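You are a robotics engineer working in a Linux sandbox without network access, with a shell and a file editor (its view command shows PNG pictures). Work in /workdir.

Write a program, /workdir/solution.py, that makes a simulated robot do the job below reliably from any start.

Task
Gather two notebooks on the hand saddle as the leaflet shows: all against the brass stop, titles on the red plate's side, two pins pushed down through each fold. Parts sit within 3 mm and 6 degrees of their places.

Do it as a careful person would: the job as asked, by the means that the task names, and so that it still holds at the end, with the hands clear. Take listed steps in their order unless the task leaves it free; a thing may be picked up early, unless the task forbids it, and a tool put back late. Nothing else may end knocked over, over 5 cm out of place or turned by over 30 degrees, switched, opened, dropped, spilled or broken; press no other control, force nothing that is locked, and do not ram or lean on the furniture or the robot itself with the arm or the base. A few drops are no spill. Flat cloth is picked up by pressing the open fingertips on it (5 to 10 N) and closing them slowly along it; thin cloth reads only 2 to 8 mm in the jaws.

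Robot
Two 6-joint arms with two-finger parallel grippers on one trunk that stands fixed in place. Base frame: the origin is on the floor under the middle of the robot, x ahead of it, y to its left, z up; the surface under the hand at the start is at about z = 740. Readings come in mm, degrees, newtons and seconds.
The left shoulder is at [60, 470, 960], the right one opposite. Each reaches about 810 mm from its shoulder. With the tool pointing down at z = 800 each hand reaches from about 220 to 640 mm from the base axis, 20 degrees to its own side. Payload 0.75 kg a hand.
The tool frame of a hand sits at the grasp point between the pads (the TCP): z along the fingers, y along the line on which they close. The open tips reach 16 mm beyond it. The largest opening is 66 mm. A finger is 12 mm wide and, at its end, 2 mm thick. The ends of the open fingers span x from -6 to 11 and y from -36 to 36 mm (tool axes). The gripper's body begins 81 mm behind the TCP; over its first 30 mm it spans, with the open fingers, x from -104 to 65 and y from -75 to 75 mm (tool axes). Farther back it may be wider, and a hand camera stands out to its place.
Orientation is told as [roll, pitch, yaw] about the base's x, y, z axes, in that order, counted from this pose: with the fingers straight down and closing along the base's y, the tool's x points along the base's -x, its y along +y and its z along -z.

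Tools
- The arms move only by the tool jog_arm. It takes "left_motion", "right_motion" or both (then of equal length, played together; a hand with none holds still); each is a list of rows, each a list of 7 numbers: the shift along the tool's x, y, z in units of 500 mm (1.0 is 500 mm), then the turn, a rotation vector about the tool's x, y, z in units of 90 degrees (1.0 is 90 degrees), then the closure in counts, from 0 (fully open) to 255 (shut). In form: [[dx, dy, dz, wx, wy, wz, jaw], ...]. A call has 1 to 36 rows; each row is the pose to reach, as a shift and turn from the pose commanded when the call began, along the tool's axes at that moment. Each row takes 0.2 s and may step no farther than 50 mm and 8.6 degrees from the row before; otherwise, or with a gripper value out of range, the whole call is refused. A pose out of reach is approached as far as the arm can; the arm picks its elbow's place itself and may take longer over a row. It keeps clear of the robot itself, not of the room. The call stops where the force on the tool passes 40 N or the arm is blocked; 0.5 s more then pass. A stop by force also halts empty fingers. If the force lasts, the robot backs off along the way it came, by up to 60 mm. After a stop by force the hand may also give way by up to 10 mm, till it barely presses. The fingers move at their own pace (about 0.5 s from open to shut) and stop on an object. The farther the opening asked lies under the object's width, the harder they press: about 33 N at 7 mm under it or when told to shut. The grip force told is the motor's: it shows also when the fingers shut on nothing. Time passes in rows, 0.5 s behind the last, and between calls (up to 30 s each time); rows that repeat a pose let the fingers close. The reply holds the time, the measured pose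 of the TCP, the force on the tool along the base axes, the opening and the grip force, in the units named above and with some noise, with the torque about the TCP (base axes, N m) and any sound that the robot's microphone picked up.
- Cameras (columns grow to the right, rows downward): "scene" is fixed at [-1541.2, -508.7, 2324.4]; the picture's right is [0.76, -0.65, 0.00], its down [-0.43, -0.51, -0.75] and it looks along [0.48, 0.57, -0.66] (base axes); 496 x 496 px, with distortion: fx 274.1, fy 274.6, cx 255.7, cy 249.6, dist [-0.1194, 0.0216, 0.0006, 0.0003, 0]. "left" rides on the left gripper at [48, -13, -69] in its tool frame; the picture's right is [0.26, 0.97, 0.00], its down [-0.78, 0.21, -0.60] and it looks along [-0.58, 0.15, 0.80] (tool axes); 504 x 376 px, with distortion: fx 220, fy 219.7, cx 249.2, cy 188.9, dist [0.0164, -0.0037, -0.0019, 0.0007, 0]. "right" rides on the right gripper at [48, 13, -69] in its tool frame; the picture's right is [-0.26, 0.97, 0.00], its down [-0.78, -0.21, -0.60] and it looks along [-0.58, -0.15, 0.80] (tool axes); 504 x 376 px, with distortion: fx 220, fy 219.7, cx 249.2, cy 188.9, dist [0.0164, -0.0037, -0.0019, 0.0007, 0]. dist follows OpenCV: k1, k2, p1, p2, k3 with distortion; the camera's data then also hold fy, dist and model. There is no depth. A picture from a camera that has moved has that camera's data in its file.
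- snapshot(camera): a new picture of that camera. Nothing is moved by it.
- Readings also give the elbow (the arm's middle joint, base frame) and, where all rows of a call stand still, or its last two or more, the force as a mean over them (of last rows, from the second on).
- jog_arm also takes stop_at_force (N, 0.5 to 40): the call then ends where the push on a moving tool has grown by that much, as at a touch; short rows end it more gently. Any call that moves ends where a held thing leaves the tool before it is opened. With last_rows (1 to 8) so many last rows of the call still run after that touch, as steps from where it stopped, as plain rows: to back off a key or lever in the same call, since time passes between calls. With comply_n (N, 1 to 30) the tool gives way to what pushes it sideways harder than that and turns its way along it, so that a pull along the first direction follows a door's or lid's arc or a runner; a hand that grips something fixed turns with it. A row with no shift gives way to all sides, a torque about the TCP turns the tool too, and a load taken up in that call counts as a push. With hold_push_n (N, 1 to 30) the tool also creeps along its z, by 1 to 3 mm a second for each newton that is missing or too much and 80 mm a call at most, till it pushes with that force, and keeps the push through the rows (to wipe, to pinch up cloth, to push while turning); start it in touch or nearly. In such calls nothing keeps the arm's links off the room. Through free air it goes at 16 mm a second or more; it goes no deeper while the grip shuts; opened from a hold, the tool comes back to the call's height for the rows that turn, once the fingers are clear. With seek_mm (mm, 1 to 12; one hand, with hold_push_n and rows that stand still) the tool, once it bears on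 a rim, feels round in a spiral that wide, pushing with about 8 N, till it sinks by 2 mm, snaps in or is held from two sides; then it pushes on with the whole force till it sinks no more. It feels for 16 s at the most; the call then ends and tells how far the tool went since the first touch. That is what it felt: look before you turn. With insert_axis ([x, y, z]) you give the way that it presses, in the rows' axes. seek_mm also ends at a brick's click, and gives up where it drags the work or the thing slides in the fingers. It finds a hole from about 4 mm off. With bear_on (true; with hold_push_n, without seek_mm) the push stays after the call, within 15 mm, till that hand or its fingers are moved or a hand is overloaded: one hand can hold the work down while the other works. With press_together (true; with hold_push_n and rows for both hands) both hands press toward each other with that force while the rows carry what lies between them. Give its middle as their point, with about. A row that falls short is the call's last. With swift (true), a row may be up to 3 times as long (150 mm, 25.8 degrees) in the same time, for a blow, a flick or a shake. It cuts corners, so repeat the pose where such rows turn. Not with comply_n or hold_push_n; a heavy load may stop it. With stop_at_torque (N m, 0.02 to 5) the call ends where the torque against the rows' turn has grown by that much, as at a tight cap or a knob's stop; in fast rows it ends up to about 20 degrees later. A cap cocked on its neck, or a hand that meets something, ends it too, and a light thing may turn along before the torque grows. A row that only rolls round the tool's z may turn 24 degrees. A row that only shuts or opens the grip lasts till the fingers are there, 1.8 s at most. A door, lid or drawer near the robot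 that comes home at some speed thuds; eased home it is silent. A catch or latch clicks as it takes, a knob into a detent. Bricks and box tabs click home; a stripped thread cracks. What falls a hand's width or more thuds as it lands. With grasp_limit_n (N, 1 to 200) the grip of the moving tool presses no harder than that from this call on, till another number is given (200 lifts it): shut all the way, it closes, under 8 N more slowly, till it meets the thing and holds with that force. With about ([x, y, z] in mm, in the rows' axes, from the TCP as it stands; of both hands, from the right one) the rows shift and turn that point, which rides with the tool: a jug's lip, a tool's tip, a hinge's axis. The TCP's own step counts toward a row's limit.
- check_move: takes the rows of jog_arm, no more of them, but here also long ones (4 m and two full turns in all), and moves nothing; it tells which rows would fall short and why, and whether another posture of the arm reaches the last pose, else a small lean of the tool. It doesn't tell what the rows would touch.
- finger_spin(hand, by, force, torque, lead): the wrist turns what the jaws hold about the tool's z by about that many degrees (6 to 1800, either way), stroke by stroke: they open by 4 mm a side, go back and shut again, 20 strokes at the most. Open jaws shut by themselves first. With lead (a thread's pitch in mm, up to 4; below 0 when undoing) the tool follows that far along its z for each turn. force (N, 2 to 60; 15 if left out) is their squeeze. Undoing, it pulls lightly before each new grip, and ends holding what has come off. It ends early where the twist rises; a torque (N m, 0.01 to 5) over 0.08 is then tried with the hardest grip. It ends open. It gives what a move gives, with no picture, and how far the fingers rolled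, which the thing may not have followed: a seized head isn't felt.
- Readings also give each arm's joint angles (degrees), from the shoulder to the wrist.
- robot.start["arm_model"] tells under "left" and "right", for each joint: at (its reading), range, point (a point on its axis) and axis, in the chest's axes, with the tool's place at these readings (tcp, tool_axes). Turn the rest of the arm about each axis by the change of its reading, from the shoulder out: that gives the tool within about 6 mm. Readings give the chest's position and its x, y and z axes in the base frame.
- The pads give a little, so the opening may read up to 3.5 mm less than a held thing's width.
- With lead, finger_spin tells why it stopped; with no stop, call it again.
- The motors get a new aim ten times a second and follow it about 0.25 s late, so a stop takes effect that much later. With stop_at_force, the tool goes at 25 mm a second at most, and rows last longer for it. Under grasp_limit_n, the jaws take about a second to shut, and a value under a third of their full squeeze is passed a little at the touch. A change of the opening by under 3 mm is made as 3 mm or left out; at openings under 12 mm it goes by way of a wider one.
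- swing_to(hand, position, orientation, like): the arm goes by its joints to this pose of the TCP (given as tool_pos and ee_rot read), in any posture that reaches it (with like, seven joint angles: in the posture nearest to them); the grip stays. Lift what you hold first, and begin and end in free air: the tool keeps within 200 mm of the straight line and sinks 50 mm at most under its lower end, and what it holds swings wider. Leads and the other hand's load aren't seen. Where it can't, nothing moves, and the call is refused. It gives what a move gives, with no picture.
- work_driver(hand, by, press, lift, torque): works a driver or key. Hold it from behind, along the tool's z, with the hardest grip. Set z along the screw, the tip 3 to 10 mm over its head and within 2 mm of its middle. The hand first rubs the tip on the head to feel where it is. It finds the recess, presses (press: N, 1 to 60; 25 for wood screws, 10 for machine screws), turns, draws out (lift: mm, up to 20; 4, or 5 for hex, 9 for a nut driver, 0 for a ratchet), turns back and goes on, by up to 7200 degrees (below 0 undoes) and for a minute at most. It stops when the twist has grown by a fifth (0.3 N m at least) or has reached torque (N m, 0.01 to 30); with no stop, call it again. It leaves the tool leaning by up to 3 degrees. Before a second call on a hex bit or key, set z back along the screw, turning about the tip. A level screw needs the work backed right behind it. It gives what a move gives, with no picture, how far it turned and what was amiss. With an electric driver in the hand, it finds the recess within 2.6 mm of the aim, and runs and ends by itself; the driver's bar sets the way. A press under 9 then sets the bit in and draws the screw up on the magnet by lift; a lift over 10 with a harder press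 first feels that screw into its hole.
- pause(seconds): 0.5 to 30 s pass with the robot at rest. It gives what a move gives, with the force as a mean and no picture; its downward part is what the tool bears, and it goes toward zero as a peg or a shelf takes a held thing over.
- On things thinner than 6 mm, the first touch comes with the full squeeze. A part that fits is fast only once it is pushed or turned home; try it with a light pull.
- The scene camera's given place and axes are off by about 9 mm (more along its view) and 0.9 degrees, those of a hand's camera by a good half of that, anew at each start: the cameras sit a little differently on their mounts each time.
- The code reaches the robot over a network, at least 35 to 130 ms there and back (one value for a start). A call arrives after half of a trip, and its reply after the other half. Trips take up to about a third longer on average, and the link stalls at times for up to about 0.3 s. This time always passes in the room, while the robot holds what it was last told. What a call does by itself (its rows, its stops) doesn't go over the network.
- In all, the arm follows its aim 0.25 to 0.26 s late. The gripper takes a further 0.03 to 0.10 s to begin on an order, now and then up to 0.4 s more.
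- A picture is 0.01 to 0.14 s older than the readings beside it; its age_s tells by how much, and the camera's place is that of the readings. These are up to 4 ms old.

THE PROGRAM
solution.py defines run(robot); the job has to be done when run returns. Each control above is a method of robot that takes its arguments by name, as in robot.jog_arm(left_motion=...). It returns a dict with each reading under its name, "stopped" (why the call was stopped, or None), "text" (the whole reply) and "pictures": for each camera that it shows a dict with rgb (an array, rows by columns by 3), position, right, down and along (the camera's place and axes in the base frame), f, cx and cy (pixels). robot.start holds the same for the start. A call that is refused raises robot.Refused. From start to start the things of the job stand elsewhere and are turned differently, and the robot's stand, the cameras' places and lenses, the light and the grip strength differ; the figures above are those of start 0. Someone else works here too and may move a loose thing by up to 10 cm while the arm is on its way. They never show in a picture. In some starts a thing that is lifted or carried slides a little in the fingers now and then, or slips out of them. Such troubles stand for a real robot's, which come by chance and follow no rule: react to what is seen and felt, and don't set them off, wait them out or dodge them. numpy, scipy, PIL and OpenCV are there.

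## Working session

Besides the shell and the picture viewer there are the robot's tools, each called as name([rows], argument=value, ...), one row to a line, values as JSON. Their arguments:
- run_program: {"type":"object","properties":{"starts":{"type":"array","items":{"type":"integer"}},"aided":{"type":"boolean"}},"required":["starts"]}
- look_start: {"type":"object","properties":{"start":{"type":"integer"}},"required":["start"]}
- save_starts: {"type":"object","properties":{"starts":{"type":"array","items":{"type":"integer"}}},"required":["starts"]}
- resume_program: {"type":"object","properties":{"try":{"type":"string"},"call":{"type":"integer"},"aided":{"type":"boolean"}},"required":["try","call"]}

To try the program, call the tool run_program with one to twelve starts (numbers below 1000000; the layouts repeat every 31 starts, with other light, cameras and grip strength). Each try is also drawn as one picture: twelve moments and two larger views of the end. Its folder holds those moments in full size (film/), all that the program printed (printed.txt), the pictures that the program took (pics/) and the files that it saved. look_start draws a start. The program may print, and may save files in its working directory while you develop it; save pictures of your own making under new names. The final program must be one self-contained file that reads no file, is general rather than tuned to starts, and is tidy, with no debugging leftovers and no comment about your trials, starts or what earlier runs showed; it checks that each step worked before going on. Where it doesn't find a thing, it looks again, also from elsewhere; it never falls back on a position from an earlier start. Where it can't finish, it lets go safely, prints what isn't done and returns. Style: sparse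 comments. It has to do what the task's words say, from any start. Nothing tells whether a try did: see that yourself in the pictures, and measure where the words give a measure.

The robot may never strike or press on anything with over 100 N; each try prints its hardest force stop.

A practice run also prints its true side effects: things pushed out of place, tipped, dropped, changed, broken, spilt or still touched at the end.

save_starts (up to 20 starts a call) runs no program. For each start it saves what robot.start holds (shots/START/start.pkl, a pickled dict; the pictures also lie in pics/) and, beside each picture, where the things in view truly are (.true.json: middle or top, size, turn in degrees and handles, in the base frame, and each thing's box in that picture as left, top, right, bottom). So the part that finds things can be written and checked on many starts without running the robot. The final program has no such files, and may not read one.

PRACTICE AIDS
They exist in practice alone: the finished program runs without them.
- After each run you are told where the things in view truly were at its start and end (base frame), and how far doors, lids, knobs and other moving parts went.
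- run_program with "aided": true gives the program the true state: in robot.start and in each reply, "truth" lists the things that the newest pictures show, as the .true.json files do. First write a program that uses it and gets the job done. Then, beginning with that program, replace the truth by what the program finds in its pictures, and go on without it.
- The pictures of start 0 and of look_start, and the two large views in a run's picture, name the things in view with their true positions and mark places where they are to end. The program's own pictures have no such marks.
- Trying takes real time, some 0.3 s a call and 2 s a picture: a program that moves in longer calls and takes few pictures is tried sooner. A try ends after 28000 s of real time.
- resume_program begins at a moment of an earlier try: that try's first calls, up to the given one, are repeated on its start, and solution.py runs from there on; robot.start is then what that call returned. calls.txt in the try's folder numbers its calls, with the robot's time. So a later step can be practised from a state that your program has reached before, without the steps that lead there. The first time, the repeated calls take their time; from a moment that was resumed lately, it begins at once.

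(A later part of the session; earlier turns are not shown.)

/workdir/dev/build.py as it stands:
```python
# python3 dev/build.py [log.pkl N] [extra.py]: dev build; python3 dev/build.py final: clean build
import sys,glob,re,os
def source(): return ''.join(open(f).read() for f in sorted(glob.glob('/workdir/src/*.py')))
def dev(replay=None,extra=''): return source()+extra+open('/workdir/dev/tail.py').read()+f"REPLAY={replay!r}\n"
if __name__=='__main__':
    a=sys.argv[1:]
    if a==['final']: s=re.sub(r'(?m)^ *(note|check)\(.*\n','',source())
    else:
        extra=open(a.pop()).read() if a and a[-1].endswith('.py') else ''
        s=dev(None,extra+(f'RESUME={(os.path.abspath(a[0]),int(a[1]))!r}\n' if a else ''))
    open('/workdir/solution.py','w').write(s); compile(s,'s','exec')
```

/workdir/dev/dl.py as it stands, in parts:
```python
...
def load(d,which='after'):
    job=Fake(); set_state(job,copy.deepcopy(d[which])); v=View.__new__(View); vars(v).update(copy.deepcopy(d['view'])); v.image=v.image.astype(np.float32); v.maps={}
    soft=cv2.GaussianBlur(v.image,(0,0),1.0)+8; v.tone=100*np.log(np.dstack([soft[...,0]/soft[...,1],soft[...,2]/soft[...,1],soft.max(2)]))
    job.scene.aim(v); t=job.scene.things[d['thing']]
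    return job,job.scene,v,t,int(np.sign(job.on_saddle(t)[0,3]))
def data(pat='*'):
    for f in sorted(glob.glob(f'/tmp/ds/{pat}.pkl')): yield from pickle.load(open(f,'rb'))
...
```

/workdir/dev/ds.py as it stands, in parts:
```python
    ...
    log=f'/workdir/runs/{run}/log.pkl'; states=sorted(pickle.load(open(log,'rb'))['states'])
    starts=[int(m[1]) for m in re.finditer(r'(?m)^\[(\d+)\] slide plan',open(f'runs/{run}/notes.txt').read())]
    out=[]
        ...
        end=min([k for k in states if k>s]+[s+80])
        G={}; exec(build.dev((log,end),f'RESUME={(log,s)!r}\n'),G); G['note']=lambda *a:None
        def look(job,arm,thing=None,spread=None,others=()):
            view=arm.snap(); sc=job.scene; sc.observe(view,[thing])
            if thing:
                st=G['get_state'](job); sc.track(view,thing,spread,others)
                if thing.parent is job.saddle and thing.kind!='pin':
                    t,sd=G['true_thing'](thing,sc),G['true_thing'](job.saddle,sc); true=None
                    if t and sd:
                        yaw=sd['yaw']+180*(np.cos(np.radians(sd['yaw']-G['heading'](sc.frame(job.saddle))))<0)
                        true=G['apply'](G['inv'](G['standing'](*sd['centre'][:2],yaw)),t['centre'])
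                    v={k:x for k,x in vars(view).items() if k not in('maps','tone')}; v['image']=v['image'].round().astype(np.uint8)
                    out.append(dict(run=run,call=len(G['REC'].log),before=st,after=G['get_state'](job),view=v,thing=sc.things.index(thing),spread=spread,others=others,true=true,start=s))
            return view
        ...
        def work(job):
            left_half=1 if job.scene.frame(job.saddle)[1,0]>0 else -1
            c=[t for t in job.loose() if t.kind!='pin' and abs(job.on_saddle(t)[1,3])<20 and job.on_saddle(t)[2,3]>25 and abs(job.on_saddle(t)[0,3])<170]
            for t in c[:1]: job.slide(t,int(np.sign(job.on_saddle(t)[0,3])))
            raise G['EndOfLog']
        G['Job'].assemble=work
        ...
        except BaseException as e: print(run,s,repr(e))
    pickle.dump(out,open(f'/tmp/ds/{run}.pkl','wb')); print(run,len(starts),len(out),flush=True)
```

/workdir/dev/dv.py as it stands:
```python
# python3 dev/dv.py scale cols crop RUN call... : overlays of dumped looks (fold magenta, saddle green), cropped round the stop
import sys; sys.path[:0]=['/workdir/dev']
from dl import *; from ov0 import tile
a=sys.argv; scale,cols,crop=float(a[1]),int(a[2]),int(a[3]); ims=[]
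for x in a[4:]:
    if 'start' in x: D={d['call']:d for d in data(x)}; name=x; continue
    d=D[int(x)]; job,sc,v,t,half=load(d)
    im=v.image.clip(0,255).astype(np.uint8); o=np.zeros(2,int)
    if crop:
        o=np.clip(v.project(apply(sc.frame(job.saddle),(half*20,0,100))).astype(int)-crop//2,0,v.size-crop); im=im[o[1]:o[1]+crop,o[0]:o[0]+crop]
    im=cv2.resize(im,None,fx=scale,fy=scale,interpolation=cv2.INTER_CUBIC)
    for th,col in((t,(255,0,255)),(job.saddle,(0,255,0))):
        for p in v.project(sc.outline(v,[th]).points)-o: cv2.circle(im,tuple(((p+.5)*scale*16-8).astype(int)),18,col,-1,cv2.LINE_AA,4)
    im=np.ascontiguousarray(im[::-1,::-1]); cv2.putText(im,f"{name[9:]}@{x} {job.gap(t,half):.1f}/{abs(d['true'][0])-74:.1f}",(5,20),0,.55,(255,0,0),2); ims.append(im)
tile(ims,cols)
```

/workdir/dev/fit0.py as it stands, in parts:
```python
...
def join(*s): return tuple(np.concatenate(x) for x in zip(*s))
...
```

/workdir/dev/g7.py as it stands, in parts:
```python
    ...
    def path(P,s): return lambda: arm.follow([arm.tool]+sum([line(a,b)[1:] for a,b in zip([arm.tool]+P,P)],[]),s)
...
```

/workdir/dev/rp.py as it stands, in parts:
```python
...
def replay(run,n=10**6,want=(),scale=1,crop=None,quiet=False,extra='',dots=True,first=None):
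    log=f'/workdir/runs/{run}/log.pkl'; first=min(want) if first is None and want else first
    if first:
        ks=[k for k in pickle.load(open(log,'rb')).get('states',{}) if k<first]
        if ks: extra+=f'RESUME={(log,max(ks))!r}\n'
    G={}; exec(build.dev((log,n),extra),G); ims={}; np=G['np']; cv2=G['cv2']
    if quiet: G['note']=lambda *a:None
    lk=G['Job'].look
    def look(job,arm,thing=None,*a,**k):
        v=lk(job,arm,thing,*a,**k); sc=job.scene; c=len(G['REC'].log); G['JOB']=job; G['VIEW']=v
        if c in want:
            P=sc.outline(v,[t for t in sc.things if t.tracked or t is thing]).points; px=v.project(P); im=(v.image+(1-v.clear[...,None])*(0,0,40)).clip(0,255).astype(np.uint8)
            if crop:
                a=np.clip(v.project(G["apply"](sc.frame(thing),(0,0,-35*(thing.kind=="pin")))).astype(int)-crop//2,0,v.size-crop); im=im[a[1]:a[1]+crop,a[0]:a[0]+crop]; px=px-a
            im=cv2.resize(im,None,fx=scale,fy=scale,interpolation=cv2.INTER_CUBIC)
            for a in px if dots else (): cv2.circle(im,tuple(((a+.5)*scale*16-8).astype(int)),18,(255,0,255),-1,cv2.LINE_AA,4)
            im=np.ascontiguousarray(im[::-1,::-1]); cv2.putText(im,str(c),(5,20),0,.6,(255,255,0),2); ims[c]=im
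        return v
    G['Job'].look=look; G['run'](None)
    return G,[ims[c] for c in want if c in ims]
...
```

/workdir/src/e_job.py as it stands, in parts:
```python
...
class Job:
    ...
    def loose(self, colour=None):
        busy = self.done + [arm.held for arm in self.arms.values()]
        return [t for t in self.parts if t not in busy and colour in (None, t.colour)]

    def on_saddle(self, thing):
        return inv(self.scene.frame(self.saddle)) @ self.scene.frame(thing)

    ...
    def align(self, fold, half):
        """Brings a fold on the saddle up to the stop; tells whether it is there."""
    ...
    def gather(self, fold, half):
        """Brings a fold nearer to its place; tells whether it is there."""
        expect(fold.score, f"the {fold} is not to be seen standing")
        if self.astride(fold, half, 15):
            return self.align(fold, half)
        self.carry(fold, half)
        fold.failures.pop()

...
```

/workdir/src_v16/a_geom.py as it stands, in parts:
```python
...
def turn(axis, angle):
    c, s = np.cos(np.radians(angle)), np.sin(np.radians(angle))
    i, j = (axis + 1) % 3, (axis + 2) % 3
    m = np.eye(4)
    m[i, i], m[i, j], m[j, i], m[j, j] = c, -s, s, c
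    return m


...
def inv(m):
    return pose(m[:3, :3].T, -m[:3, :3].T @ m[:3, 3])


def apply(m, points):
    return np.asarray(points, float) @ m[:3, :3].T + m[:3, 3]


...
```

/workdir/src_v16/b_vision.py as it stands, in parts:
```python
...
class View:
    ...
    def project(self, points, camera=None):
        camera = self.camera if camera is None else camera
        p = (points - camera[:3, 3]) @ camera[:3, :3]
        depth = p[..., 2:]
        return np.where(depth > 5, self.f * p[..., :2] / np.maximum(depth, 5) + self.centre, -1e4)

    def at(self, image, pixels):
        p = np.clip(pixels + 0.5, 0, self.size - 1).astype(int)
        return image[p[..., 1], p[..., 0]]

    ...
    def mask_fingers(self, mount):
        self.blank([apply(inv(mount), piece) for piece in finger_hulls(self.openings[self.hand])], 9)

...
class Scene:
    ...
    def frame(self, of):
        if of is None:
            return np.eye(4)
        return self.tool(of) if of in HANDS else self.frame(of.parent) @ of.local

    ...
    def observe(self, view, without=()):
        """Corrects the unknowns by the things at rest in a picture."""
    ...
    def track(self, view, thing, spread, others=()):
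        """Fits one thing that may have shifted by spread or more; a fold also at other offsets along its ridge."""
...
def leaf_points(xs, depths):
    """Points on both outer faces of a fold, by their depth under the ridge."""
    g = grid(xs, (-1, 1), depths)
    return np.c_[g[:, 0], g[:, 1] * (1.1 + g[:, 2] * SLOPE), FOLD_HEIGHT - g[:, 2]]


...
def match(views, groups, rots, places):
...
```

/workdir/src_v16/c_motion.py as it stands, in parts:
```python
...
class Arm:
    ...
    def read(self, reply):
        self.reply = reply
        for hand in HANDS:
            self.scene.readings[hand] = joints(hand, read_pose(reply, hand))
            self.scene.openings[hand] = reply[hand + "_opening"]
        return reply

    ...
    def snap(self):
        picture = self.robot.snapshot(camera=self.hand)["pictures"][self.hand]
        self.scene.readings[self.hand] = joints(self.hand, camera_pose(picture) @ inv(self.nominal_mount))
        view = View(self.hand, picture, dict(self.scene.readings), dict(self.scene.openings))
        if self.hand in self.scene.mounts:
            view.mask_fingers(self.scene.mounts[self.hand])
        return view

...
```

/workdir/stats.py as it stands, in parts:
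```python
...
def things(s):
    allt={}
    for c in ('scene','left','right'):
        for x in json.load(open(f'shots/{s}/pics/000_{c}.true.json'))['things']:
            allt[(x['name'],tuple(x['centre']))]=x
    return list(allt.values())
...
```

```bash
cd /workdir; cat > /tmp/g3.py <<'EOF'
import re,glob,sys
for f in sorted(glob.glob(f'runs/{sys.argv[1]}_*/notes.txt')):
    L=open(f).read().split('\n'); o=[]; last={}
    for l in L:
        m=re.match(r'\[(\d+)\] (pick|other) (\w+) sup(\S+)/(\d+).*est\[\s*(\S+).*true\[\s*(\S+)',l)
        if m: last[m[2]]=(m[1],m[3][0],abs(float(m[6]))-74,abs(float(m[7]))-74,float(m[4]))
        if '] side [' in l:
            c=re.match(r'\[(\d+)',l)[1]
            o.append(' '.join(f"{v[1] if k=='pick' else '~'}{v[2]:.1f}/{v[3]:.1f}"+(f"s{v[4]:.1f}" if v[4]<.7 else '')+('!!'+c if abs(v[2]-v[3])>1.5 else '') for k,v in sorted(last.items(),reverse=True) if v[0]==c))
    print(f[5:-10],' | '.join(o))
EOF
python3 /tmp/g3.py 057
```

```text
057_start187 w-0.2/0.7 | w-0.2/0.5 ~0.8/0.7 | y10.6/9.9 ~0.4/1.7 | y1.5/1.4 ~1.4/1.7 | y6.1/5.8 ~1.2/1.4 | y3.5/0.5!!222 ~1.4/1.4 | y-0.4/0.5 ~1.3/1.4 | b-0.3/-0.5 ~1.2/1.7 | b0.0/-0.2 ~0.0/0.5 | p-0.1/-0.2 ~0.1/0.5 | t-0.4/0.5 ~0.0/-0.2
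057_start189 w-1.2/0.0 | w-0.1/0.0 ~0.1/1.0 | y0.0/0.0 ~0.3/1.0 | y-0.5/0.0 ~-0.4/0.0 | b2.6/3.0 ~-0.4/0.0 | b-0.1/0.0 ~-0.4/0.0 | b-0.2/0.0 ~0.0/0.0 | t-0.2/0.0 ~0.2/0.0 | p-0.2/0.0 ~0.0/0.0
057_start191 w0.0/-0.2 | w0.1/1.2 ~-0.4/0.7 | y0.6/1.2 ~0.6/2.1 | y7.9/15.5!!232 ~-1.3/1.2!!232 | y0.0/-0.2 ~5.0/1.2!!248 | y0.4/0.7 ~0.0/-0.2 | b0.0/-0.2 ~-0.8/0.7 | b29.9/30.2 ~0.1/-0.2 | b12.9/13.2 ~0.1/-0.2 | b-0.3/-0.2 ~0.1/-0.6 | p0.6/1.2 ~0.3/-0.6 | t0.1/-0.6 ~1.2/1.2
057_start192 w0.5/0.7s0.6 | w-0.3/-0.5 ~-0.3/0.7 | y8.1/8.8 ~-0.2/-0.2 | y6.7/6.8 ~-0.9/-0.2 | y0.1/0.7 ~-0.2/-0.2 | y0.0/-0.2 ~-0.1/0.7 | b-0.1/-0.2 ~-0.1/0.7 | b-0.3/0.7 ~0.0/-0.2 | t28.9/29.6 ~0.0/-0.2 | t8.0/7.8 ~0.0/-0.2 | t7.4/7.0 ~0.2/-0.2 | t6.6/7.0 ~0.0/-0.2 | t6.7/7.0 ~0.1/-0.2 | t-0.3/0.0 ~0.0/-0.2 | p-0.1/-0.2 ~0.1/0.0
057_start200 w17.4/17.4s0.6 | w14.9/14.4s0.6 | w13.7/13.4 | w9.7/9.4 | w8.5/8.4 | w2.1/2.3 | w2.0/2.3s0.5 | w2.0/2.3s0.5 | w0.3/0.3 | w0.1/0.3 ~-1.0/0.3
057_start203 
057_start204 w14.3/15.0 | w13.0/13.2 | w11.3/11.9 | w10.2/10.5 | w9.6/9.6 | w8.5/8.3 | w6.5/6.5 | w8.2/0.7!!133 | w-0.6/0.7 | w0.2/-0.2 ~0.3/0.7 | y-0.1/0.7 ~1.2/0.7 | y19.0/19.9 ~-0.3/-0.2 | y19.1/19.1 ~-0.3/0.7 | y16.3/15.5 ~-0.6/0.7 | y13.8/14.6 ~-0.7/-0.2 | y13.9/14.6 ~-0.5/-0.2 | y13.3/14.6 ~-0.2/-0.2 | y13.3/14.6 ~-0.4/-0.2 | y1.6/2.1 ~-0.2/-0.2 | b18.7/19.9 ~-0.4/-0.6 | b14.2/15.5 ~-0.2/-0.6 | b3.3/3.8 ~-0.1/-0.6 | b-0.1/0.2 ~0.0/-0.2 | b18.8/18.2 ~-0.2/0.2 | b8.3/7.9 ~0.2/0.2 | b-0.3/0.7 ~-0.1/-0.6 | p0.6/0.7 ~-0.1/-0.6 | t0.0/-0.6 ~0.6/0.7
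057_start209 w3.8/0.2!!79 | w0.2/0.2 | w-0.3/0.2 ~-0.5/0.2 | y0.0/0.2 ~-0.4/0.2 | y4.5/0.3!!270 ~0.1/0.2 | y0.1/0.3 ~0.5/0.2 | b4.2/0.3!!325 ~0.1/0.2 | b-0.1/0.3 ~0.5/0.2 | b-0.1/0.2 ~5.6/0.3!!378 | b4.1/0.3!!392 ~0.2/0.3 | b4.0/0.3!!408 ~0.2/0.3 | b3.4/0.3!!419 ~-0.3/0.3 | b0.1/-0.7 ~0.4/0.3 | t-0.2/0.3 ~5.7/0.3!!483 | b4.2/-0.7!!496 ~0.4/0.3 | b4.7/-0.7!!516 ~0.4/0.3 | b4.2/-0.7!!531 ~0.4/0.3 | b4.0/-0.7!!543 ~0.4/0.3 | b3.8/-0.7!!560 ~0.1/0.3 | b4.1/-0.7!!576 ~0.4/0.4 | b-0.2/-0.7 ~0.8/0.4 | p0.3/-0.7 ~0.4/0.3 | p0.2/-0.7 ~2.6/0.3!!884
```

```bash
cd /workdir; head -22 runs/057_start203/notes.txt | cut -c1-230; sed -n 28,36p runs/057_start203/calls.txt | cut -c1-200
```

```text
[19] survey [2.5, 2.2, 2.5] [1.5, 1.5, 1.5, 1.6, 1.7, 1.6, 1.6, 1.5, 1.5, 1.4, 1.5, 1.5, 1.5]
[19] plan white section 1 right 3.1 True LEAF along-40 across20 off-65 cam+1 [ -0.0   0.0 180.0 102.0   0.0  48.0]
[21] pick white sup0.96/57 S0.00/0 est[360.3 -12.6  43.3] rpy[  0.1   0.2 -15.4] true[359.8 -12.8  43.0] y-15 t0
[23] pick white sup1.00/62 S0.00/0 est[358.4 -11.9  43.7] rpy[  0.6   0.9 -15.2] true[359.8 -12.8  43.0] y-15 t0
[25] pick white sup1.00/63 S0.00/0 est[358.5 -12.4  43.8] rpy[  0.1   0.4 -15.3] true[359.8 -12.8  43.0] y-15 t0
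[28] leaf 0.3 0
[31] held white sup0.98/61 S0.00/0 est[356.8 -15.7  91.1] rpy[  0.2   0.0 -15.0] true[358.7 -15.8  90.0] y-15 t0 hand[ 58.3 -13.1  46.5] F[ 4.1  0.5 -5.1] o0.3
[32] STOPPED stopped in row 11 (right hand): the held thing left the tool; the commanded pose is now the measured one
[33] TROUBLE the right arm was stopped on its way
[54] survey [2.5, 2.5, 2.5] [1.3, 1.3, 1.4, 1.6, 1.6, 1.4, 1.5, 1.5, 1.5, 1.5, 1.5, 1.5, 1.5]
[54] plan white section 1 right 6.6 True LEAF along-40 across20 off-69 cam-1 [  0.0   0.0 180.0 102.0   0.0  48.0]
[56] pick white sup0.36/58 S0.80/10 est[262.3 147.7  41.0] rpy[  2.3  -0.7 -58.7] true[241.7 102.5  54.0] y53 t102
[56] TROUBLE the white section is not where it was
[77] survey [2.5, 2.5, 2.5] [1.3, 1.2, 1.4, 1.5, 1.7, 1.6, 1.6, 1.5, 1.6, 0.0, 0.0, 1.4, 1.3]
[95] survey [2.5, 2.5, 2.5] [1.5, 1.2, 1.5, 1.6, 1.7, 1.6, 1.6, 1.5, 1.6, 1.4, 1.5, 1.5, 1.5]
[95] plan white section 1 None inf True SPINE  None
[95] TROUBLE the white section cannot be reached
[113] survey [2.5, 2.5, 2.5] [1.3, 1.2, 1.4, 1.6, 1.6, 1.4, 1.5, 1.5, 1.5, 1.5, 1.5, 1.5, 1.5]
[113] plan white section 1 right 9.0 True LEAF along-50 across-20 off-68 cam-1 [  0.0 -25.1 178.2 102.0   6.9  73.0]
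[115] pick white sup0.21/52 S0.66/38 est[261.2 155.7  42.8] rpy[ -2.8  -0.2 -49.4] true[241.7 102.5  54.0] y53 t102
[115] TROUBLE the white section is not where it was
[136] survey [2.5, 2.5, 2.5] [1.3, 1.2, 1.4, 1.5, 1.7, 1.6, 1.6, 1.5, 1.6, 0.0, 0.0, 1.4, 1.3]
28 44.7 s jog_arm
29 46.3 s jog_arm
30 48.0 s jog_arm
31 48.0 s snapshot
32 51.6 s jog_arm
33 52.3 s swing_to
34 53.5 s jog_arm
35 60.7 s jog_arm
36 62.3 s swing_to
```

```bash
cd /workdir; grep -h "slide plan\|drag\|shallow\|side \|STOPPED" runs/057_start204/notes.txt | cut -c1-150 | head -90
```

```text
[39] slide plan white section right 12.1 along-12 across30 off-10 cam+1
[45] shallow 3.2
[48] drag 17.3 [-9.0  0.9 70.8]
[49] drag 13.4 [10.4 -1.7 75.1] 21.1 [-7.9 -8.9  3.3] [33.4 56.0 39.2 12.2 55.6 91.3]
[53] side [14.3] [-20.6 138.4 202.8]
[53] slide plan white section right 13.5 along-12 across30 off-10 cam-1
[58] drag 13.1 [-8.6  0.9 76.0]
[59] drag 4.2 [-7.0 -3.4 84.1] 13.0 [-13.5 -13.3   7.2] [ 33.4  54.4  40.8  11.3  54.3 -88.4]
[63] side [13.0] [-19.1 137.1 203.6]
[63] slide plan white section right 14.8 along-12 across30 off-55 cam+1
[68] drag 15.0 [-54.1  -0.1  71.8]
[69] drag 7.0 [-42.1  -3.1  79.3] 12.0 [-14.9 -10.6   5.2] [28.9 53.9 42.4 15.5 54.4 84.8]
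[73] side [11.2] [-19.3 138.7 205.4]
[73] slide plan white section right 15.4 along-20 across30 off20 cam+1
[80] drag 9.9 [19.1  0.6 79.4]
[81] STOPPED stopped in row 8 (right hand): the held thing left the tool; the commanded pose is now the measured one
[82] drag 0.0 [30.9 -2.3 87.4] 11.4 [-6.1 -4.7 -2.1] [33.4 56.6 37.5 21.9 56.1 85.3]
[86] side [10.1] [-21.5 138.3 204.2]
[86] slide plan white section right 16.1 along-12 across30 off-55 cam-1
[91] drag 13.4 [-53.5  -0.2  75.3]
[92] drag 7.7 [-51.9  -3.4  80.1] 10.8 [-8.2 -9.1  8.6] [ 29.2  53.4  43.5  14.0  53.1 -93.6]
[96] side [9.6] [-20.7 136.8 203.8]
[96] slide plan white section right 17.2 along-20 across30 off20 cam-1
[103] shallow 2.6
[106] drag 12.5 [19.1  1.3 77.2]
[107] drag 2.6 [25.4 -3.2 86.0] 8.3 [-9.8 -9.4  5.6] [ 34.0  56.4  37.9  20.6  55.0 -93.5]
[111] side [8.5] [-19.1 138.4 202.9]
[111] slide plan white section right 18.4 along-12 across30 off-55 cam+1
[116] drag 11.5 [-54.1  -1.8  76.4]
[117] drag 3.2 [-48.6  -6.3  83.9] 9.8 [ 0.0 -3.7  9.2] [28.6 54.4 41.3 15.4 54.1 84.6]
[121] side [6.5] [-20.3 138.1 203.1]
[121] slide plan white section left 19.3 along44 across24 off11 cam+1
[127] drag 13.8 [12.7  2.5 75.1]
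[128] STOPPED stopped in row 7 (left hand): the held thing left the tool; the commanded pose is now the measured one
[129] drag 0.0 [24.8  3.7 89.7] 5.0 [ 2.9 -4.2 -0.2] [ 43.4  54.5  47.1  -4.9  29.6 -24.7]
[133] side [8.2] [ 22.8 167.4 229.0]
[133] slide plan white section right 19.8 along-12 across30 off-55 cam-1
[142] shallow 5.4
[145] drag 17.0 [-53.5  -1.0  70.8]
[146] drag 13.8 [-52.0  -3.4  74.3] 0 [-6.8 -5.5  7.4] [ 29.8  57.1  36.9  14.4  57.7 -93.8]
[150] side [-0.5] [-17.8 136.9 203.4]
[171] slide plan white section left 0.0 along20 across-0 off-5 cam-1
[177] drag 7.7 [-4.7 -1.7 79.3]
[178] drag 5.8 [-33.9  -5.5  83.4] 21.0 [-12.3  10.9   2.8] [ 35.3  47.0  51.4  10.8  63.9 150.9]
[182] side [0.2, 0.3] [ 45.1 135.5 203.3]
[223] slide plan yellow section left 0.0 along20 across-0 off-5 cam-1
[228] drag 10.2 [-4.0 -1.4 75.9]
[229] drag 8.6 [-39.2  -5.0  78.8] 27.0 [-12.8   9.6   3.0] [ 35.3  47.6  50.3  10.7  65.1 151.0]
[233] side [-0.2, 1.2] [ 44.3 134.8 204.2]
[279] slide plan yellow section right 13.3 along-12 across30 off-25 cam+1
[284] drag 15.7 [-25.7  -0.1  72.0]
[285] drag 10.6 [-1.6 -3.0 76.7] 21.3 [-6.8 -6.0  7.2] [31.7 55.8 38.9 14.4 55.0 87.6]
[289] side [19.0, -0.3] [-19.1 138.4 202.7]
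[289] slide plan yellow section right 14.5 along-12 across30 off-25 cam-1
[294] drag 15.4 [-24.7   1.2  73.6]
[295] drag 4.5 [-21.7  -3.5  83.0] 18.4 [-10.3 -11.0   7.2] [ 31.3  54.9  39.3  12.1  55.2 -90.8]
[299] side [19.0, -0.4] [-18.1 137.9 203.4]
[299] slide plan yellow section right 16.5 along-12 across30 off-25 cam+1
[304] drag 15.7 [-25.3   1.6  72.3]
[305] drag 11.5 [-5.7 -1.9 76.2] 19.1 [-0.9 -1.8  4.4] [31.7 55.6 39.3 13.7 55.0 87.9]
[309] side [16.3, -0.7] [-18.8 139.2 204.5]
[309] slide plan yellow section right 17.7 along-12 across30 off-55 cam-1
[315] shallow 2.9
[318] drag 16.3 [-57.7  -2.0  71.4]
[319] drag 10.6 [-49.1  -4.3  77.0] 17.1 [-4.9 -5.9  6.8] [ 28.8  55.3  39.5  14.0  55.6 -93.6]
[323] side [13.8, -0.8] [-18.4 137.3 206.0]
[323] slide plan yellow section right 18.9 along-12 across30 off-55 cam+1
[328] drag 15.4 [-54.9   1.1  71.6]
[329] drag 14.1 [-54.2  -1.8  73.1] 13.8 [-11.8 -11.5   3.1] [27.7 56.1 38.6 15.1 56.7 85.1]
[333] side [13.8, -0.6] [-18.1 138.7 204.9]
[333] slide plan yellow section right 20.3 along-12 across30 off-10 cam-1
[338] drag 10.2 [-9.7 -0.6 77.7]
[339] drag 2.9 [-9.7 -3.7 84.4] 13.9 [-9.0 -9.2  7.9] [ 32.9  55.7  37.5  11.1  56.1 -88.7]
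[343] side [13.3, -0.3] [-18.5 139.6 204.5]
[343] slide plan yellow section right 21.1 along-12 across30 off-10 cam+1
[350] shallow 3.5
[353] drag 17.9 [-10.2   1.9  70.1]
[354] drag 17.9 [-10.5  -0.5  69.9] 14.1 [-12.0 -11.9   2.2] [32.0 57.4 36.5 12.3 57.3 90.5]
[358] side [13.2, -0.4] [-19.9 137.9 201.6]
[358] slide plan yellow section right 22.1 along-12 across30 off-55 cam-1
[363] drag 18.2 [-54.6   1.5  69.9]
[364] drag 17.9 [-43.0   0.3  69.7] 14.5 [-3.2 -4.8  4.8] [ 29.6  54.9  41.4  13.9  54.8 -94.1]
[368] side [1.6, -0.2] [-19.1 138.2 203.3]
[388] slide plan blue section right 14.2 along12 across-30 off25 cam-1
[394] drag 0.0 [24.9  1.0 85.8]
[395] drag 0.0 [-2.0  1.8 85.7] 21.9 [-10.1  -7.7   0.2] [32.2 55.9 36.1 13.2 58.0 88.6]
[399] side [18.6, -0.4] [-19.4 138.5 203.4]
[399] slide plan blue section right 15.3 along12 across-30 off40 cam+1
[405] shallow 3.2
[408] drag 18.6 [41.3  0.7 69.2]
```

```bash
cd /workdir; python3 - <<'EOF'
import pickle,numpy as np
np.set_printoptions(suppress=True,precision=1,linewidth=200)
L=pickle.load(open('runs/057_start203/log.pkl','rb'))['log']
for k in range(27,35):
    n,kw,r=L[k]; rows=kw.get('right_motion')
    print(k+1,n,r.get('right_tool_pos'),r.get('right_ee_rot'),r.get('right_opening'),r.get('right_joint angles'),r.get('time'),rows and len(rows), [l for l in r['text'].split('\n') if 'sound' in l.lower() or 'thud' in l])
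    if k==31: print(np.array(rows)*[500,500,500,90,90,90,1])
    for x in r.get('truth') or []:
        if 'white' in x['name']: print('   ',x['centre'],x['yaw'],x['tilt'])
EOF
grep -l "left the tool" runs/04[5-9]*/notes.txt runs/05*/notes.txt | wc -l; grep -h -A1 "left the tool" runs/04[5-9]*/notes.txt runs/05*/notes.txt | grep -v "left the tool\|^--\| drag " | cut -c1-100;  grep  "slipped out" runs/04[5-9]*/notes.txt runs/05*/notes.txt | cut -c1-100
```

```text
28 jog_arm [594.0, -363.3, 791.0] [24.4, 34.4, -84.2] 0.3 [-0.5, 41.4, 0.0, 91.6, 61.1, 39.5, 44.7] 44.7 7 []
    [314.0, 260.0, 788.0] -81.0 11
    [601.0, -293.0, 796.0] -102.0 0
29 jog_arm [593.9, -362.7, 798.2] [24.5, 34.6, -84.1] 0.3 [-0.5, 40.5, 0.0, 91.8, 60.5, 40.0, 45.6] 46.3 5 []
    [314.0, 260.0, 788.0] -81.0 11
    [601.0, -292.0, 803.0] -102.0 0
30 jog_arm [592.9, -362.9, 837.2] [24.1, 34.5, -84.4] 0.3 [-0.5, 35.7, 0.0, 91.6, 55.4, 42.7, 52.4] 48.0 5 []
    [314.0, 260.0, 788.0] -81.0 11
    [599.0, -292.0, 842.0] -102.0 0
31 snapshot None None None None None None []
    [314.0, 260.0, 788.0] -81.0 11
    [599.0, -292.0, 842.0] -102.0 0
32 jog_arm [620.9, -188.4, 930.3] [24.9, 34.2, -74.3] 0.0 [17.6, 40.6, 0.0, 62.7, 38.2, 53.2, 82.5] 51.6 16 []
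[[ 10.2   4.6 -13.3   0.3   0.    0.2 255. ]
 [ 20.7  11.6 -27.6   0.2  -0.1   0.2 255. ]
 [ 32.1  19.1 -43.    0.1  -0.2   0.3 255. ]
 [ 44.5  27.2 -59.3  -0.   -0.3   0.4 255. ]
 [ 57.3  23.6 -32.5   2.2   0.1  -0.  255. ]
 [ 78.4  26.9 -17.9   2.9   0.7  -1.2 255. ]
 [100.8  29.1  -2.9   3.6   1.2  -2.4 255. ]
 [123.9  30.1  11.9   4.3   1.8  -3.6 255. ]
 [146.9  29.8  26.2   5.    2.4  -4.7 255. ]
 [169.1  28.4  39.4   5.6   2.9  -5.8 255. ]
 [190.1  26.1  51.4   6.2   3.4  -6.8 255. ]
 [209.5  23.2  62.2   6.8   3.9  -7.7 255. ]
 [227.4  19.9  71.8   7.2   4.3  -8.5 255. ]
 [244.1  16.2  80.5   7.7   4.7  -9.2 255. ]
 [260.1  12.1  88.6   8.1   5.1  -9.9 255. ]
 [260.1  12.1  88.6   8.1   5.1  -9.9 255. ]]
    [314.0, 260.0, 788.0] -81.0 11
    [711.0, -169.0, 806.0] -34.0 102
33 swing_to [620.5, -188.7, 930.5] [24.7, 34.0, -74.3] 0.0 [17.6, 40.6, 0.0, 62.5, 38.0, 53.5, 82.7] 52.3 None []
    [314.0, 260.0, 788.0] -81.0 11
    [711.0, -169.0, 806.0] -34.0 102
34 jog_arm [621.3, -188.2, 930.7] [25.0, 34.1, -74.2] 11.9 [17.6, 40.6, 0.0, 62.6, 38.2, 53.3, 82.6] 53.5 3 []
    [314.0, 260.0, 788.0] -81.0 11
    [711.0, -169.0, 806.0] -34.0 102
35 jog_arm [304.4, -432.3, 1079.6] [-2.6, 12.1, 72.7] 11.9 [18.0, -18.5, 0.0, 106.4, -11.5, 96.9, -56.0] 60.7 32 []
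    [314.0, 260.0, 788.0] -81.0 11
    [711.0, -169.0, 806.0] -34.0 102
27
[100] pinch 0.9 5.2:0.0
[147] TROUBLE the yellow section was stopped on its way
[219] lifted 0.0
[266] pinch -0.1 9.2:0.0
[152] [ 0.7  2.3 -1.2] [-3.3 -5.5  1.7] [ 53.0  33.2  89.9 -63.0  21.6   5.1]
[117] TROUBLE the left arm was stopped on its way
[222] lifted 0.0
[72] pinch 0.4 5.3:0.0
[313] lifted 0.0
[327] pinch -0.1 11.6:0.0
[348] pinch -0.7 -2.3:0.0
[321] lifted 0.0
[184] TROUBLE the right arm was stopped on its way
[154] TROUBLE the yellow section was stopped on its way
[262] TROUBLE the right arm was stopped on its way
[232] lifted 0.0
[27] pinch 0.0 5.1:0.0
[182] TROUBLE the yellow section was stopped on its way
[241] lifted 0.0
[53] TROUBLE the white section was stopped on its way
[175] pinch -0.2 4.0:0.0
[183] pinch -0.2 3.9:0.6
[242] pinch 0.0 4.7:0.0
[362] TROUBLE the teal cover was stopped on its way
[144] TROUBLE the left arm was stopped on its way
[323] lifted 0.0
[389] lifted 0.0
[480] lifted 0.0
[486] lifted 0.0
[593] lifted 0.0
[615] lifted 0.0
[661] pinch 0.5 5.4:0.0
[673] pinch 0.5 4.6:0.0
[679] lifted 0.0
[33] TROUBLE the right arm was stopped on its way
```

```bash
cd /workdir; cat > dev/ds2.py <<'EOF'
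# dump the side looks: python3 dev/ds2.py SRC RUN...
import sys,os,re,glob,pickle; sys.path[:0]=['/workdir','/workdir/dev']
os.environ['SRC']=sys.argv[1]
import rp, build, numpy as np
for run in sys.argv[2:]:
    log=f'/workdir/runs/{run}/log.pkl'; states=sorted(pickle.load(open(log,'rb'))['states'])
    calls=[int(m[1]) for m in re.finditer(r'(?m)^\[(\d+)\] side \[',open(f'runs/{run}/notes.txt').read())]
    out=[]
    for s in sorted({max(k for k in states if k<c) for c in calls}):
        end=min([k for k in states if k>s]+[s+200])
        G={}; exec(build.dev((log,end),f'RESUME={(log,s)!r}\n'),G); G['note']=lambda *a:None
        old=G['Job'].look
        def look(job,arm,thing=None,spread=None,others=()):
            if len(G['REC'].log)+1 not in calls: return old(job,arm,thing,spread,others)
            view=arm.snap(); sc=job.scene; raw=G['get_state'](job); sc.observe(view,[thing])
            st=G['get_state'](job); sc.track(view,thing,spread,others); sd=G['true_thing'](job.saddle,sc); true={}
            yaw=sd['yaw']+180*(np.cos(np.radians(sd['yaw']-G['heading'](sc.frame(job.saddle))))<0)
            for th in sc.things:
                t=G['true_thing'](th,sc) if th.parent is job.saddle else None
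                if t: true[sc.things.index(th)]=G['apply'](G['inv'](G['standing'](*sd['centre'][:2],yaw)),t['centre'])
            v={k:x for k,x in vars(view).items() if k not in('maps','tone')}; v['image']=v['image'].round().astype(np.uint8)
            out.append(dict(run=run,call=len(G['REC'].log),raw=raw,before=st,after=G['get_state'](job),view=v,thing=sc.things.index(thing),spread=spread,others=others,true=true.get(sc.things.index(thing)),trues=true,start=s))
            return view
        G['Job'].look=look
        def work(job):
            c=[t for t in job.loose() if t.kind!='pin' and abs(job.on_saddle(t)[1,3])<20 and job.on_saddle(t)[2,3]>25 and abs(job.on_saddle(t)[0,3])<170]
            for t in c[:1]: job.align(t,int(np.sign(job.on_saddle(t)[0,3])))
            raise G['EndOfLog']
        G['Job'].assemble=work
        try: G['run'](None)
        except BaseException as e: print(run,s,repr(e))
    pickle.dump(out,open(f'/tmp/ds/{run}.pkl','wb')); print(run,len(calls),len(out),flush=True)
EOF
export OMP_NUM_THREADS=1 OPENBLAS_NUM_THREADS=1
(timeout 500 python3 dev/ds2.py src_v16 057_start209 057_start187 057_start189 057_start200 > /tmp/o1 2>&1 & timeout 500 python3 dev/ds2.py src_v16 057_start191 057_start204 057_start192 > /tmp/o2 2>&1; wait); cat /tmp/o1 /tmp/o2;  python3 dev/dv.py 1.3 3 0 057_start209 79 325 392 496 057_start187 222 057_start191 232 248 057_start204 133 057_start200 122
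```

```text
057_start209 23 22
057_start187 11 11
057_start189 9 9
Not done, as the white section is not where it was. Still to place: white section, white section, yellow section, yellow section, blue section, blue section, teal cover, purple cover, red pin, red pin, red pin, red pin
Not done, as the white section is not where it was. Still to place: white section, white section, yellow section, yellow section, blue section, blue section, teal cover, purple cover, red pin, red pin, red pin, red pin
DIVERGED at 234 jog_arm swing_to
057_start200 10 8
057_start191 12 12
057_start204 28 28
Not done, as the teal cover is not where it was. Still to place: teal cover, purple cover, red pin, red pin, red pin, red pin
057_start192 15 15
```

View /tmp/a.png

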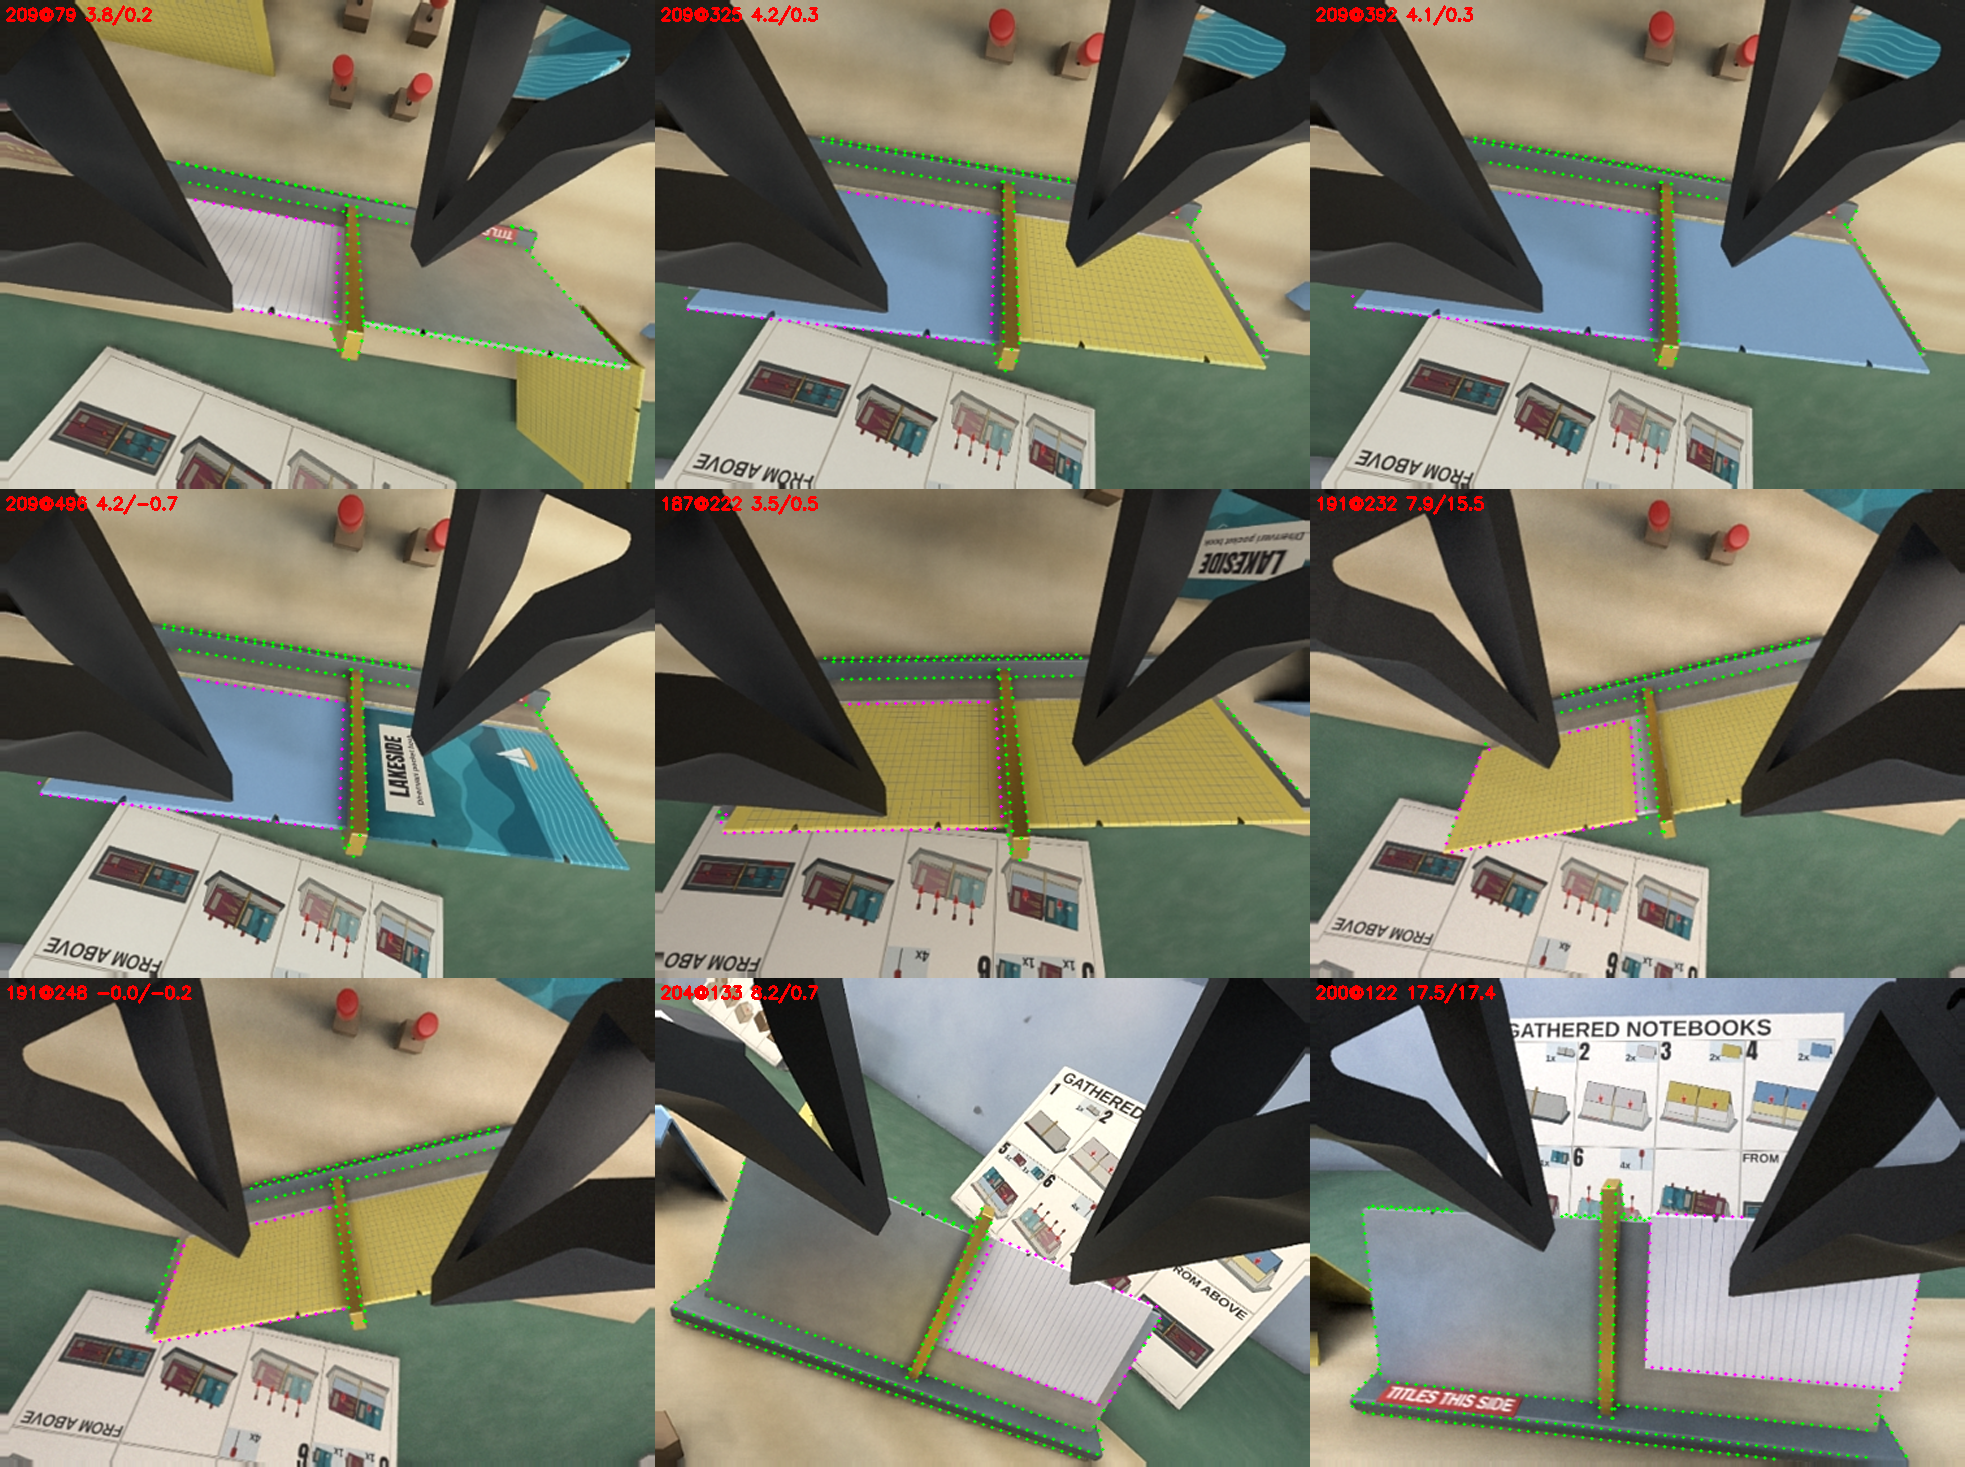

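```bash
cd /workdir; cat > /tmp/k4.py <<'EOF'
import sys; sys.path[:0]=['/workdir/dev']
from dl import *
R={}
for d in data('057*'):
    job,sc,v,t,half=load(d); S=sc.frame(job.saddle); up=v.camera[2,1]>0
    for op in (66,10):
      for tilt in (0,8,14):
        v.clear=np.zeros_like(v.clear); v.clear[4:-4,4:-4]=1; v.openings[v.hand]=op; v.mask_fingers(sc.mounts[v.hand])
        cam=v.camera@turn(0,-tilt); eye=apply(inv(S),cam[:3,3]); o=[]
        for x in (half*6,half*146,-half*6,-half*146):
            P=leaf_points([x],np.arange(2,84,4)); P=P[P[:,1]*eye[1]>0]+(0,0,47); o.append(v.at(v.clear,v.project(apply(S,P),cam)).mean())
        R.setdefault((up,op,tilt),[]).append(o)
for k in sorted(R): print(k,len(R[k]),np.mean(R[k],0).round(2).tolist(),np.min(R[k],0).round(2).tolist())
EOF
OMP_NUM_THREADS=1 timeout 500 python3 /tmp/k4.py
```

```text
(False, 10, 0) 30 [0.5, 0.69, 0.4, 0.8] [0.19, 0.0, 0.29, 0.29]
(False, 10, 8) 30 [0.76, 0.87, 0.71, 0.87] [0.48, 0.0, 0.48, 0.67]
(False, 10, 14) 30 [0.96, 0.93, 0.93, 0.83] [0.76, 0.14, 0.76, 0.67]
(False, 66, 0) 30 [1.0, 0.39, 1.0, 0.69] [1.0, 0.0, 1.0, 0.0]
(False, 66, 8) 30 [1.0, 0.54, 1.0, 0.67] [1.0, 0.1, 1.0, 0.0]
(False, 66, 14) 30 [1.0, 0.67, 1.0, 0.65] [1.0, 0.29, 1.0, 0.19]
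(True, 10, 0) 75 [0.69, 0.97, 0.67, 0.95] [0.48, 0.62, 0.48, 0.81]
(True, 10, 8) 75 [0.88, 0.99, 0.91, 0.89] [0.76, 0.9, 0.76, 0.0]
(True, 10, 14) 75 [0.96, 0.91, 0.96, 0.75] [0.86, 0.57, 0.9, 0.0]
(True, 66, 0) 75 [1.0, 0.86, 1.0, 0.66] [1.0, 0.38, 1.0, 0.29]
(True, 66, 8) 75 [1.0, 0.95, 1.0, 0.73] [1.0, 0.67, 1.0, 0.0]
(True, 66, 14) 75 [0.97, 0.9, 0.97, 0.69] [0.9, 0.57, 0.9, 0.0]
```

```bash
cd /workdir; grep -h "slide plan\|drag\|shallow\|side \[\|TROUBLE" runs/057_start192/notes.txt | cut -c1-150 | sed -n '9,80p' | grep -v "side\|blue"; echo; grep -h "slide plan\|drag\|shallow\|side \[\|TROUBLE" runs/057_start191/notes.txt | cut -c1-150 | grep -A14 "blue section" | head -40
```

```text
[107] slide plan yellow section left 4.4 along-28 across-18 off-11 cam+1
[113] drag 9.6 [-11.2  -0.1  78.6]
[114] drag 9.2 [10.2  4.2 80.3] 29.8 [-21.6  13.8   5.4] [21.9 52.3 45.6 28.7 62.9 91.4]
[119] slide plan yellow section left 6.0 along-28 across-18 off-26 cam-1
[126] drag 10.8 [-24.7  -1.3  76.0]
[127] drag 10.0 [-22.0  -0.1  76.5] 7.6 [-17.4  10.3   5.1] [ 21.8  52.4  44.9  28.1  64.7 -88.8]
[131] slide plan yellow section left 7.2 along-20 across-18 off-55 cam+1
[136] drag 13.6 [-54.6  -1.0  73.6]
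[137] drag 13.6 [-47.5  -0.2  72.7] 7.0 [-16.3   8.4   1.5] [21.2 50.8 47.3 19.7 64.1 93.9]
[164] slide plan yellow section right 0.9 along-36 across-0 off-26 cam+1
[169] drag 12.4 [-27.6  -1.1  74.9]
[170] drag 11.6 [ 6.9 -0.9 75.7] 26.4 [-13.7  -9.9   2.5] [ 31.7  53.9  44.9  29.7  57.5 126.0]
[199] drag 11.6 [-27.2  -1.0  75.3]
[200] drag 11.2 [ 9.6 -1.1 76.0] 28.8 [-15.9 -11.3   3.1] [ 31.6  53.3  45.3  29.7  57.3 126.0]
[232] drag 14.0 [11.2  0.3 73.4]
[233] drag 13.6 [-18.8  -0.4  73.1] 29.3 [-7.7  6.9  3.8] [22.6 54.4 41.9 28.3 66.0 91.8]
[257] slide plan teal cover left 4.8 along-28 across-18 off-11 cam+1
[262] drag 10.4 [-11.4  -0.2  77.1]
[263] drag 10.4 [10.1  1.9 78.1] 29.5 [-20.8  13.4   5.5] [22.0 53.5 41.8 27.6 66.6 93.0]
[267] slide plan teal cover left 6.1 along-28 across-18 off-11 cam-1
[272] drag 10.8 [-12.4  -0.9  75.0]
[273] drag 10.8 [ 7.1  0.1 75.1] 28.4 [-18.0  12.2   5.0] [ 22.6  53.8  40.7  27.1  67.5 -86.6]
[277] TROUBLE the teal cover is not where it was
[296] slide plan teal cover left 7.2 along-20 across-18 off-55 cam+1
[302] drag 10.4 [-56.7  -0.2  74.9]
[303] drag 10.4 [-35.2   0.9  75.3] 28.7 [-19.4  11.3   4.1] [20.1 51.1 44.6 20.0 67.2 93.6]
[307] slide plan teal cover left 8.5 along-28 across-18 off-56 cam-1
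[313] drag 8.0 [-56.8  -0.0  79.0]
[314] drag 7.6 [-56.3   2.1  79.1] 8.5 [-20.2  13.2   5.7] [ 18.3  51.1  45.3  29.1  66.9 -91.7]
[318] slide plan teal cover left 9.0 along-20 across-24 off35 cam+1
[327] drag 10.4 [34.6 -0.1 77.6]
[328] drag 10.0 [38.7  0.7 77.9] 7.3 [-20.2  14.1   4.8] [ 29.8  52.4  43.1  15.5  59.1 101.5]
[332] slide plan teal cover left 9.9 along-36 across-18 off-56 cam+1
[337] drag 12.4 [-54.9  -1.0  74.3]
[338] drag 12.4 [-54.8  -0.3  74.3] 7.0 [-15.5  10.3   6.9] [15.0 53.7 45.3 39.6 68.6 79.7]
[342] slide plan teal cover left 10.3 along-28 across-24 off34 cam-1
[347] drag 11.2 [33.6 -1.5 76.3]
[348] drag 10.4 [42.1 -0.7 76.8] 7.2 [-15.5  10.9   4.2] [ 28.2  52.2  45.1  26.6  57.0 -85.7]
[373] slide plan purple cover right 0.9 along36 across-0 off26 cam-1
[378] drag 10.4 [27.8  0.9 76.0]
[379] drag 10.0 [-6.9  1.2 76.9] 29.1 [-15.3 -11.9   3.8] [ 31.7  52.5  45.6  28.4  57.5 127.7]

[285] slide plan blue section left 6.6 along44 across6 off26 cam+1
[294] shallow 6.3
[297] drag 13.3 [27.6  0.4 73.1]
[298] drag 4.9 [59.4  0.4 84.2] 24.8 [ 9.1 -7.2 -1.1] [ 36.8  47.3  58.5  20.7  32.3 -42.9]
[302] side [-0.0, -0.8] [ 14.9 132.5 266.6]
[324] slide plan blue section left 0.0 along20 across-0 off-5 cam-1
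[329] drag 10.1 [-3.8 -1.6 76.1]
[330] drag 9.4 [-43.0  -5.7  78.6] 31.7 [-9.1  7.9  4.4] [ 33.1  40.5  63.3   7.1  57.9 147.9]
[334] side [29.9, 0.1] [ 39.7 105.0 234.2]
[334] slide plan blue section left 1.2 along20 across-0 off-5 cam+1
[339] drag 10.5 [-2.3  0.1 74.5]
[340] drag 9.4 [-39.5  -4.4  77.2] 29.6 [-9.4  7.8  6.5] [ 33.6  42.7  58.8   6.4  60.8 -30.7]
[344] side [12.8, 0.1] [ 38.4 107.4 233.0]
[344] slide plan blue section left 2.2 along36 across-0 off26 cam-1
[350] drag 10.1 [27.0 -1.7 77.7]
[351] drag 9.4 [ 7.4 -6.2 79.7] 13.3 [-10.9   7.7   6.3] [ 27.9  28.9  89.8  30.5  34.3 123.7]
[355] side [-0.3, 0.1] [ 39.6 104.7 234.1]
[399] slide plan purple cover left 0.0 along20 across-0 off-5 cam-1
[404] drag 8.4 [-5.0 -1.8 77.5]
[405] drag 7.3 [-38.2  -6.5  80.1] 28.2 [-14.5  10.0   5.8] [ 33.1  40.0  63.2   6.9  58.4 148.4]
[409] side [0.7, 0.3] [ 40.0 105.9 234.9]
[448] slide plan teal cover left 7.0 along36 across12 off41 cam+1
[454] drag 12.2 [42.8  0.6 73.8]
[455] drag 6.3 [74.2  0.4 81.3] 24.3 [ 12.7 -10.1  -1.2] [ 38.9  45.8  58.2   4.1  37.0 -31.0]
[459] side [0.2, 1.2] [ 15.0 132.5 272.0]
```

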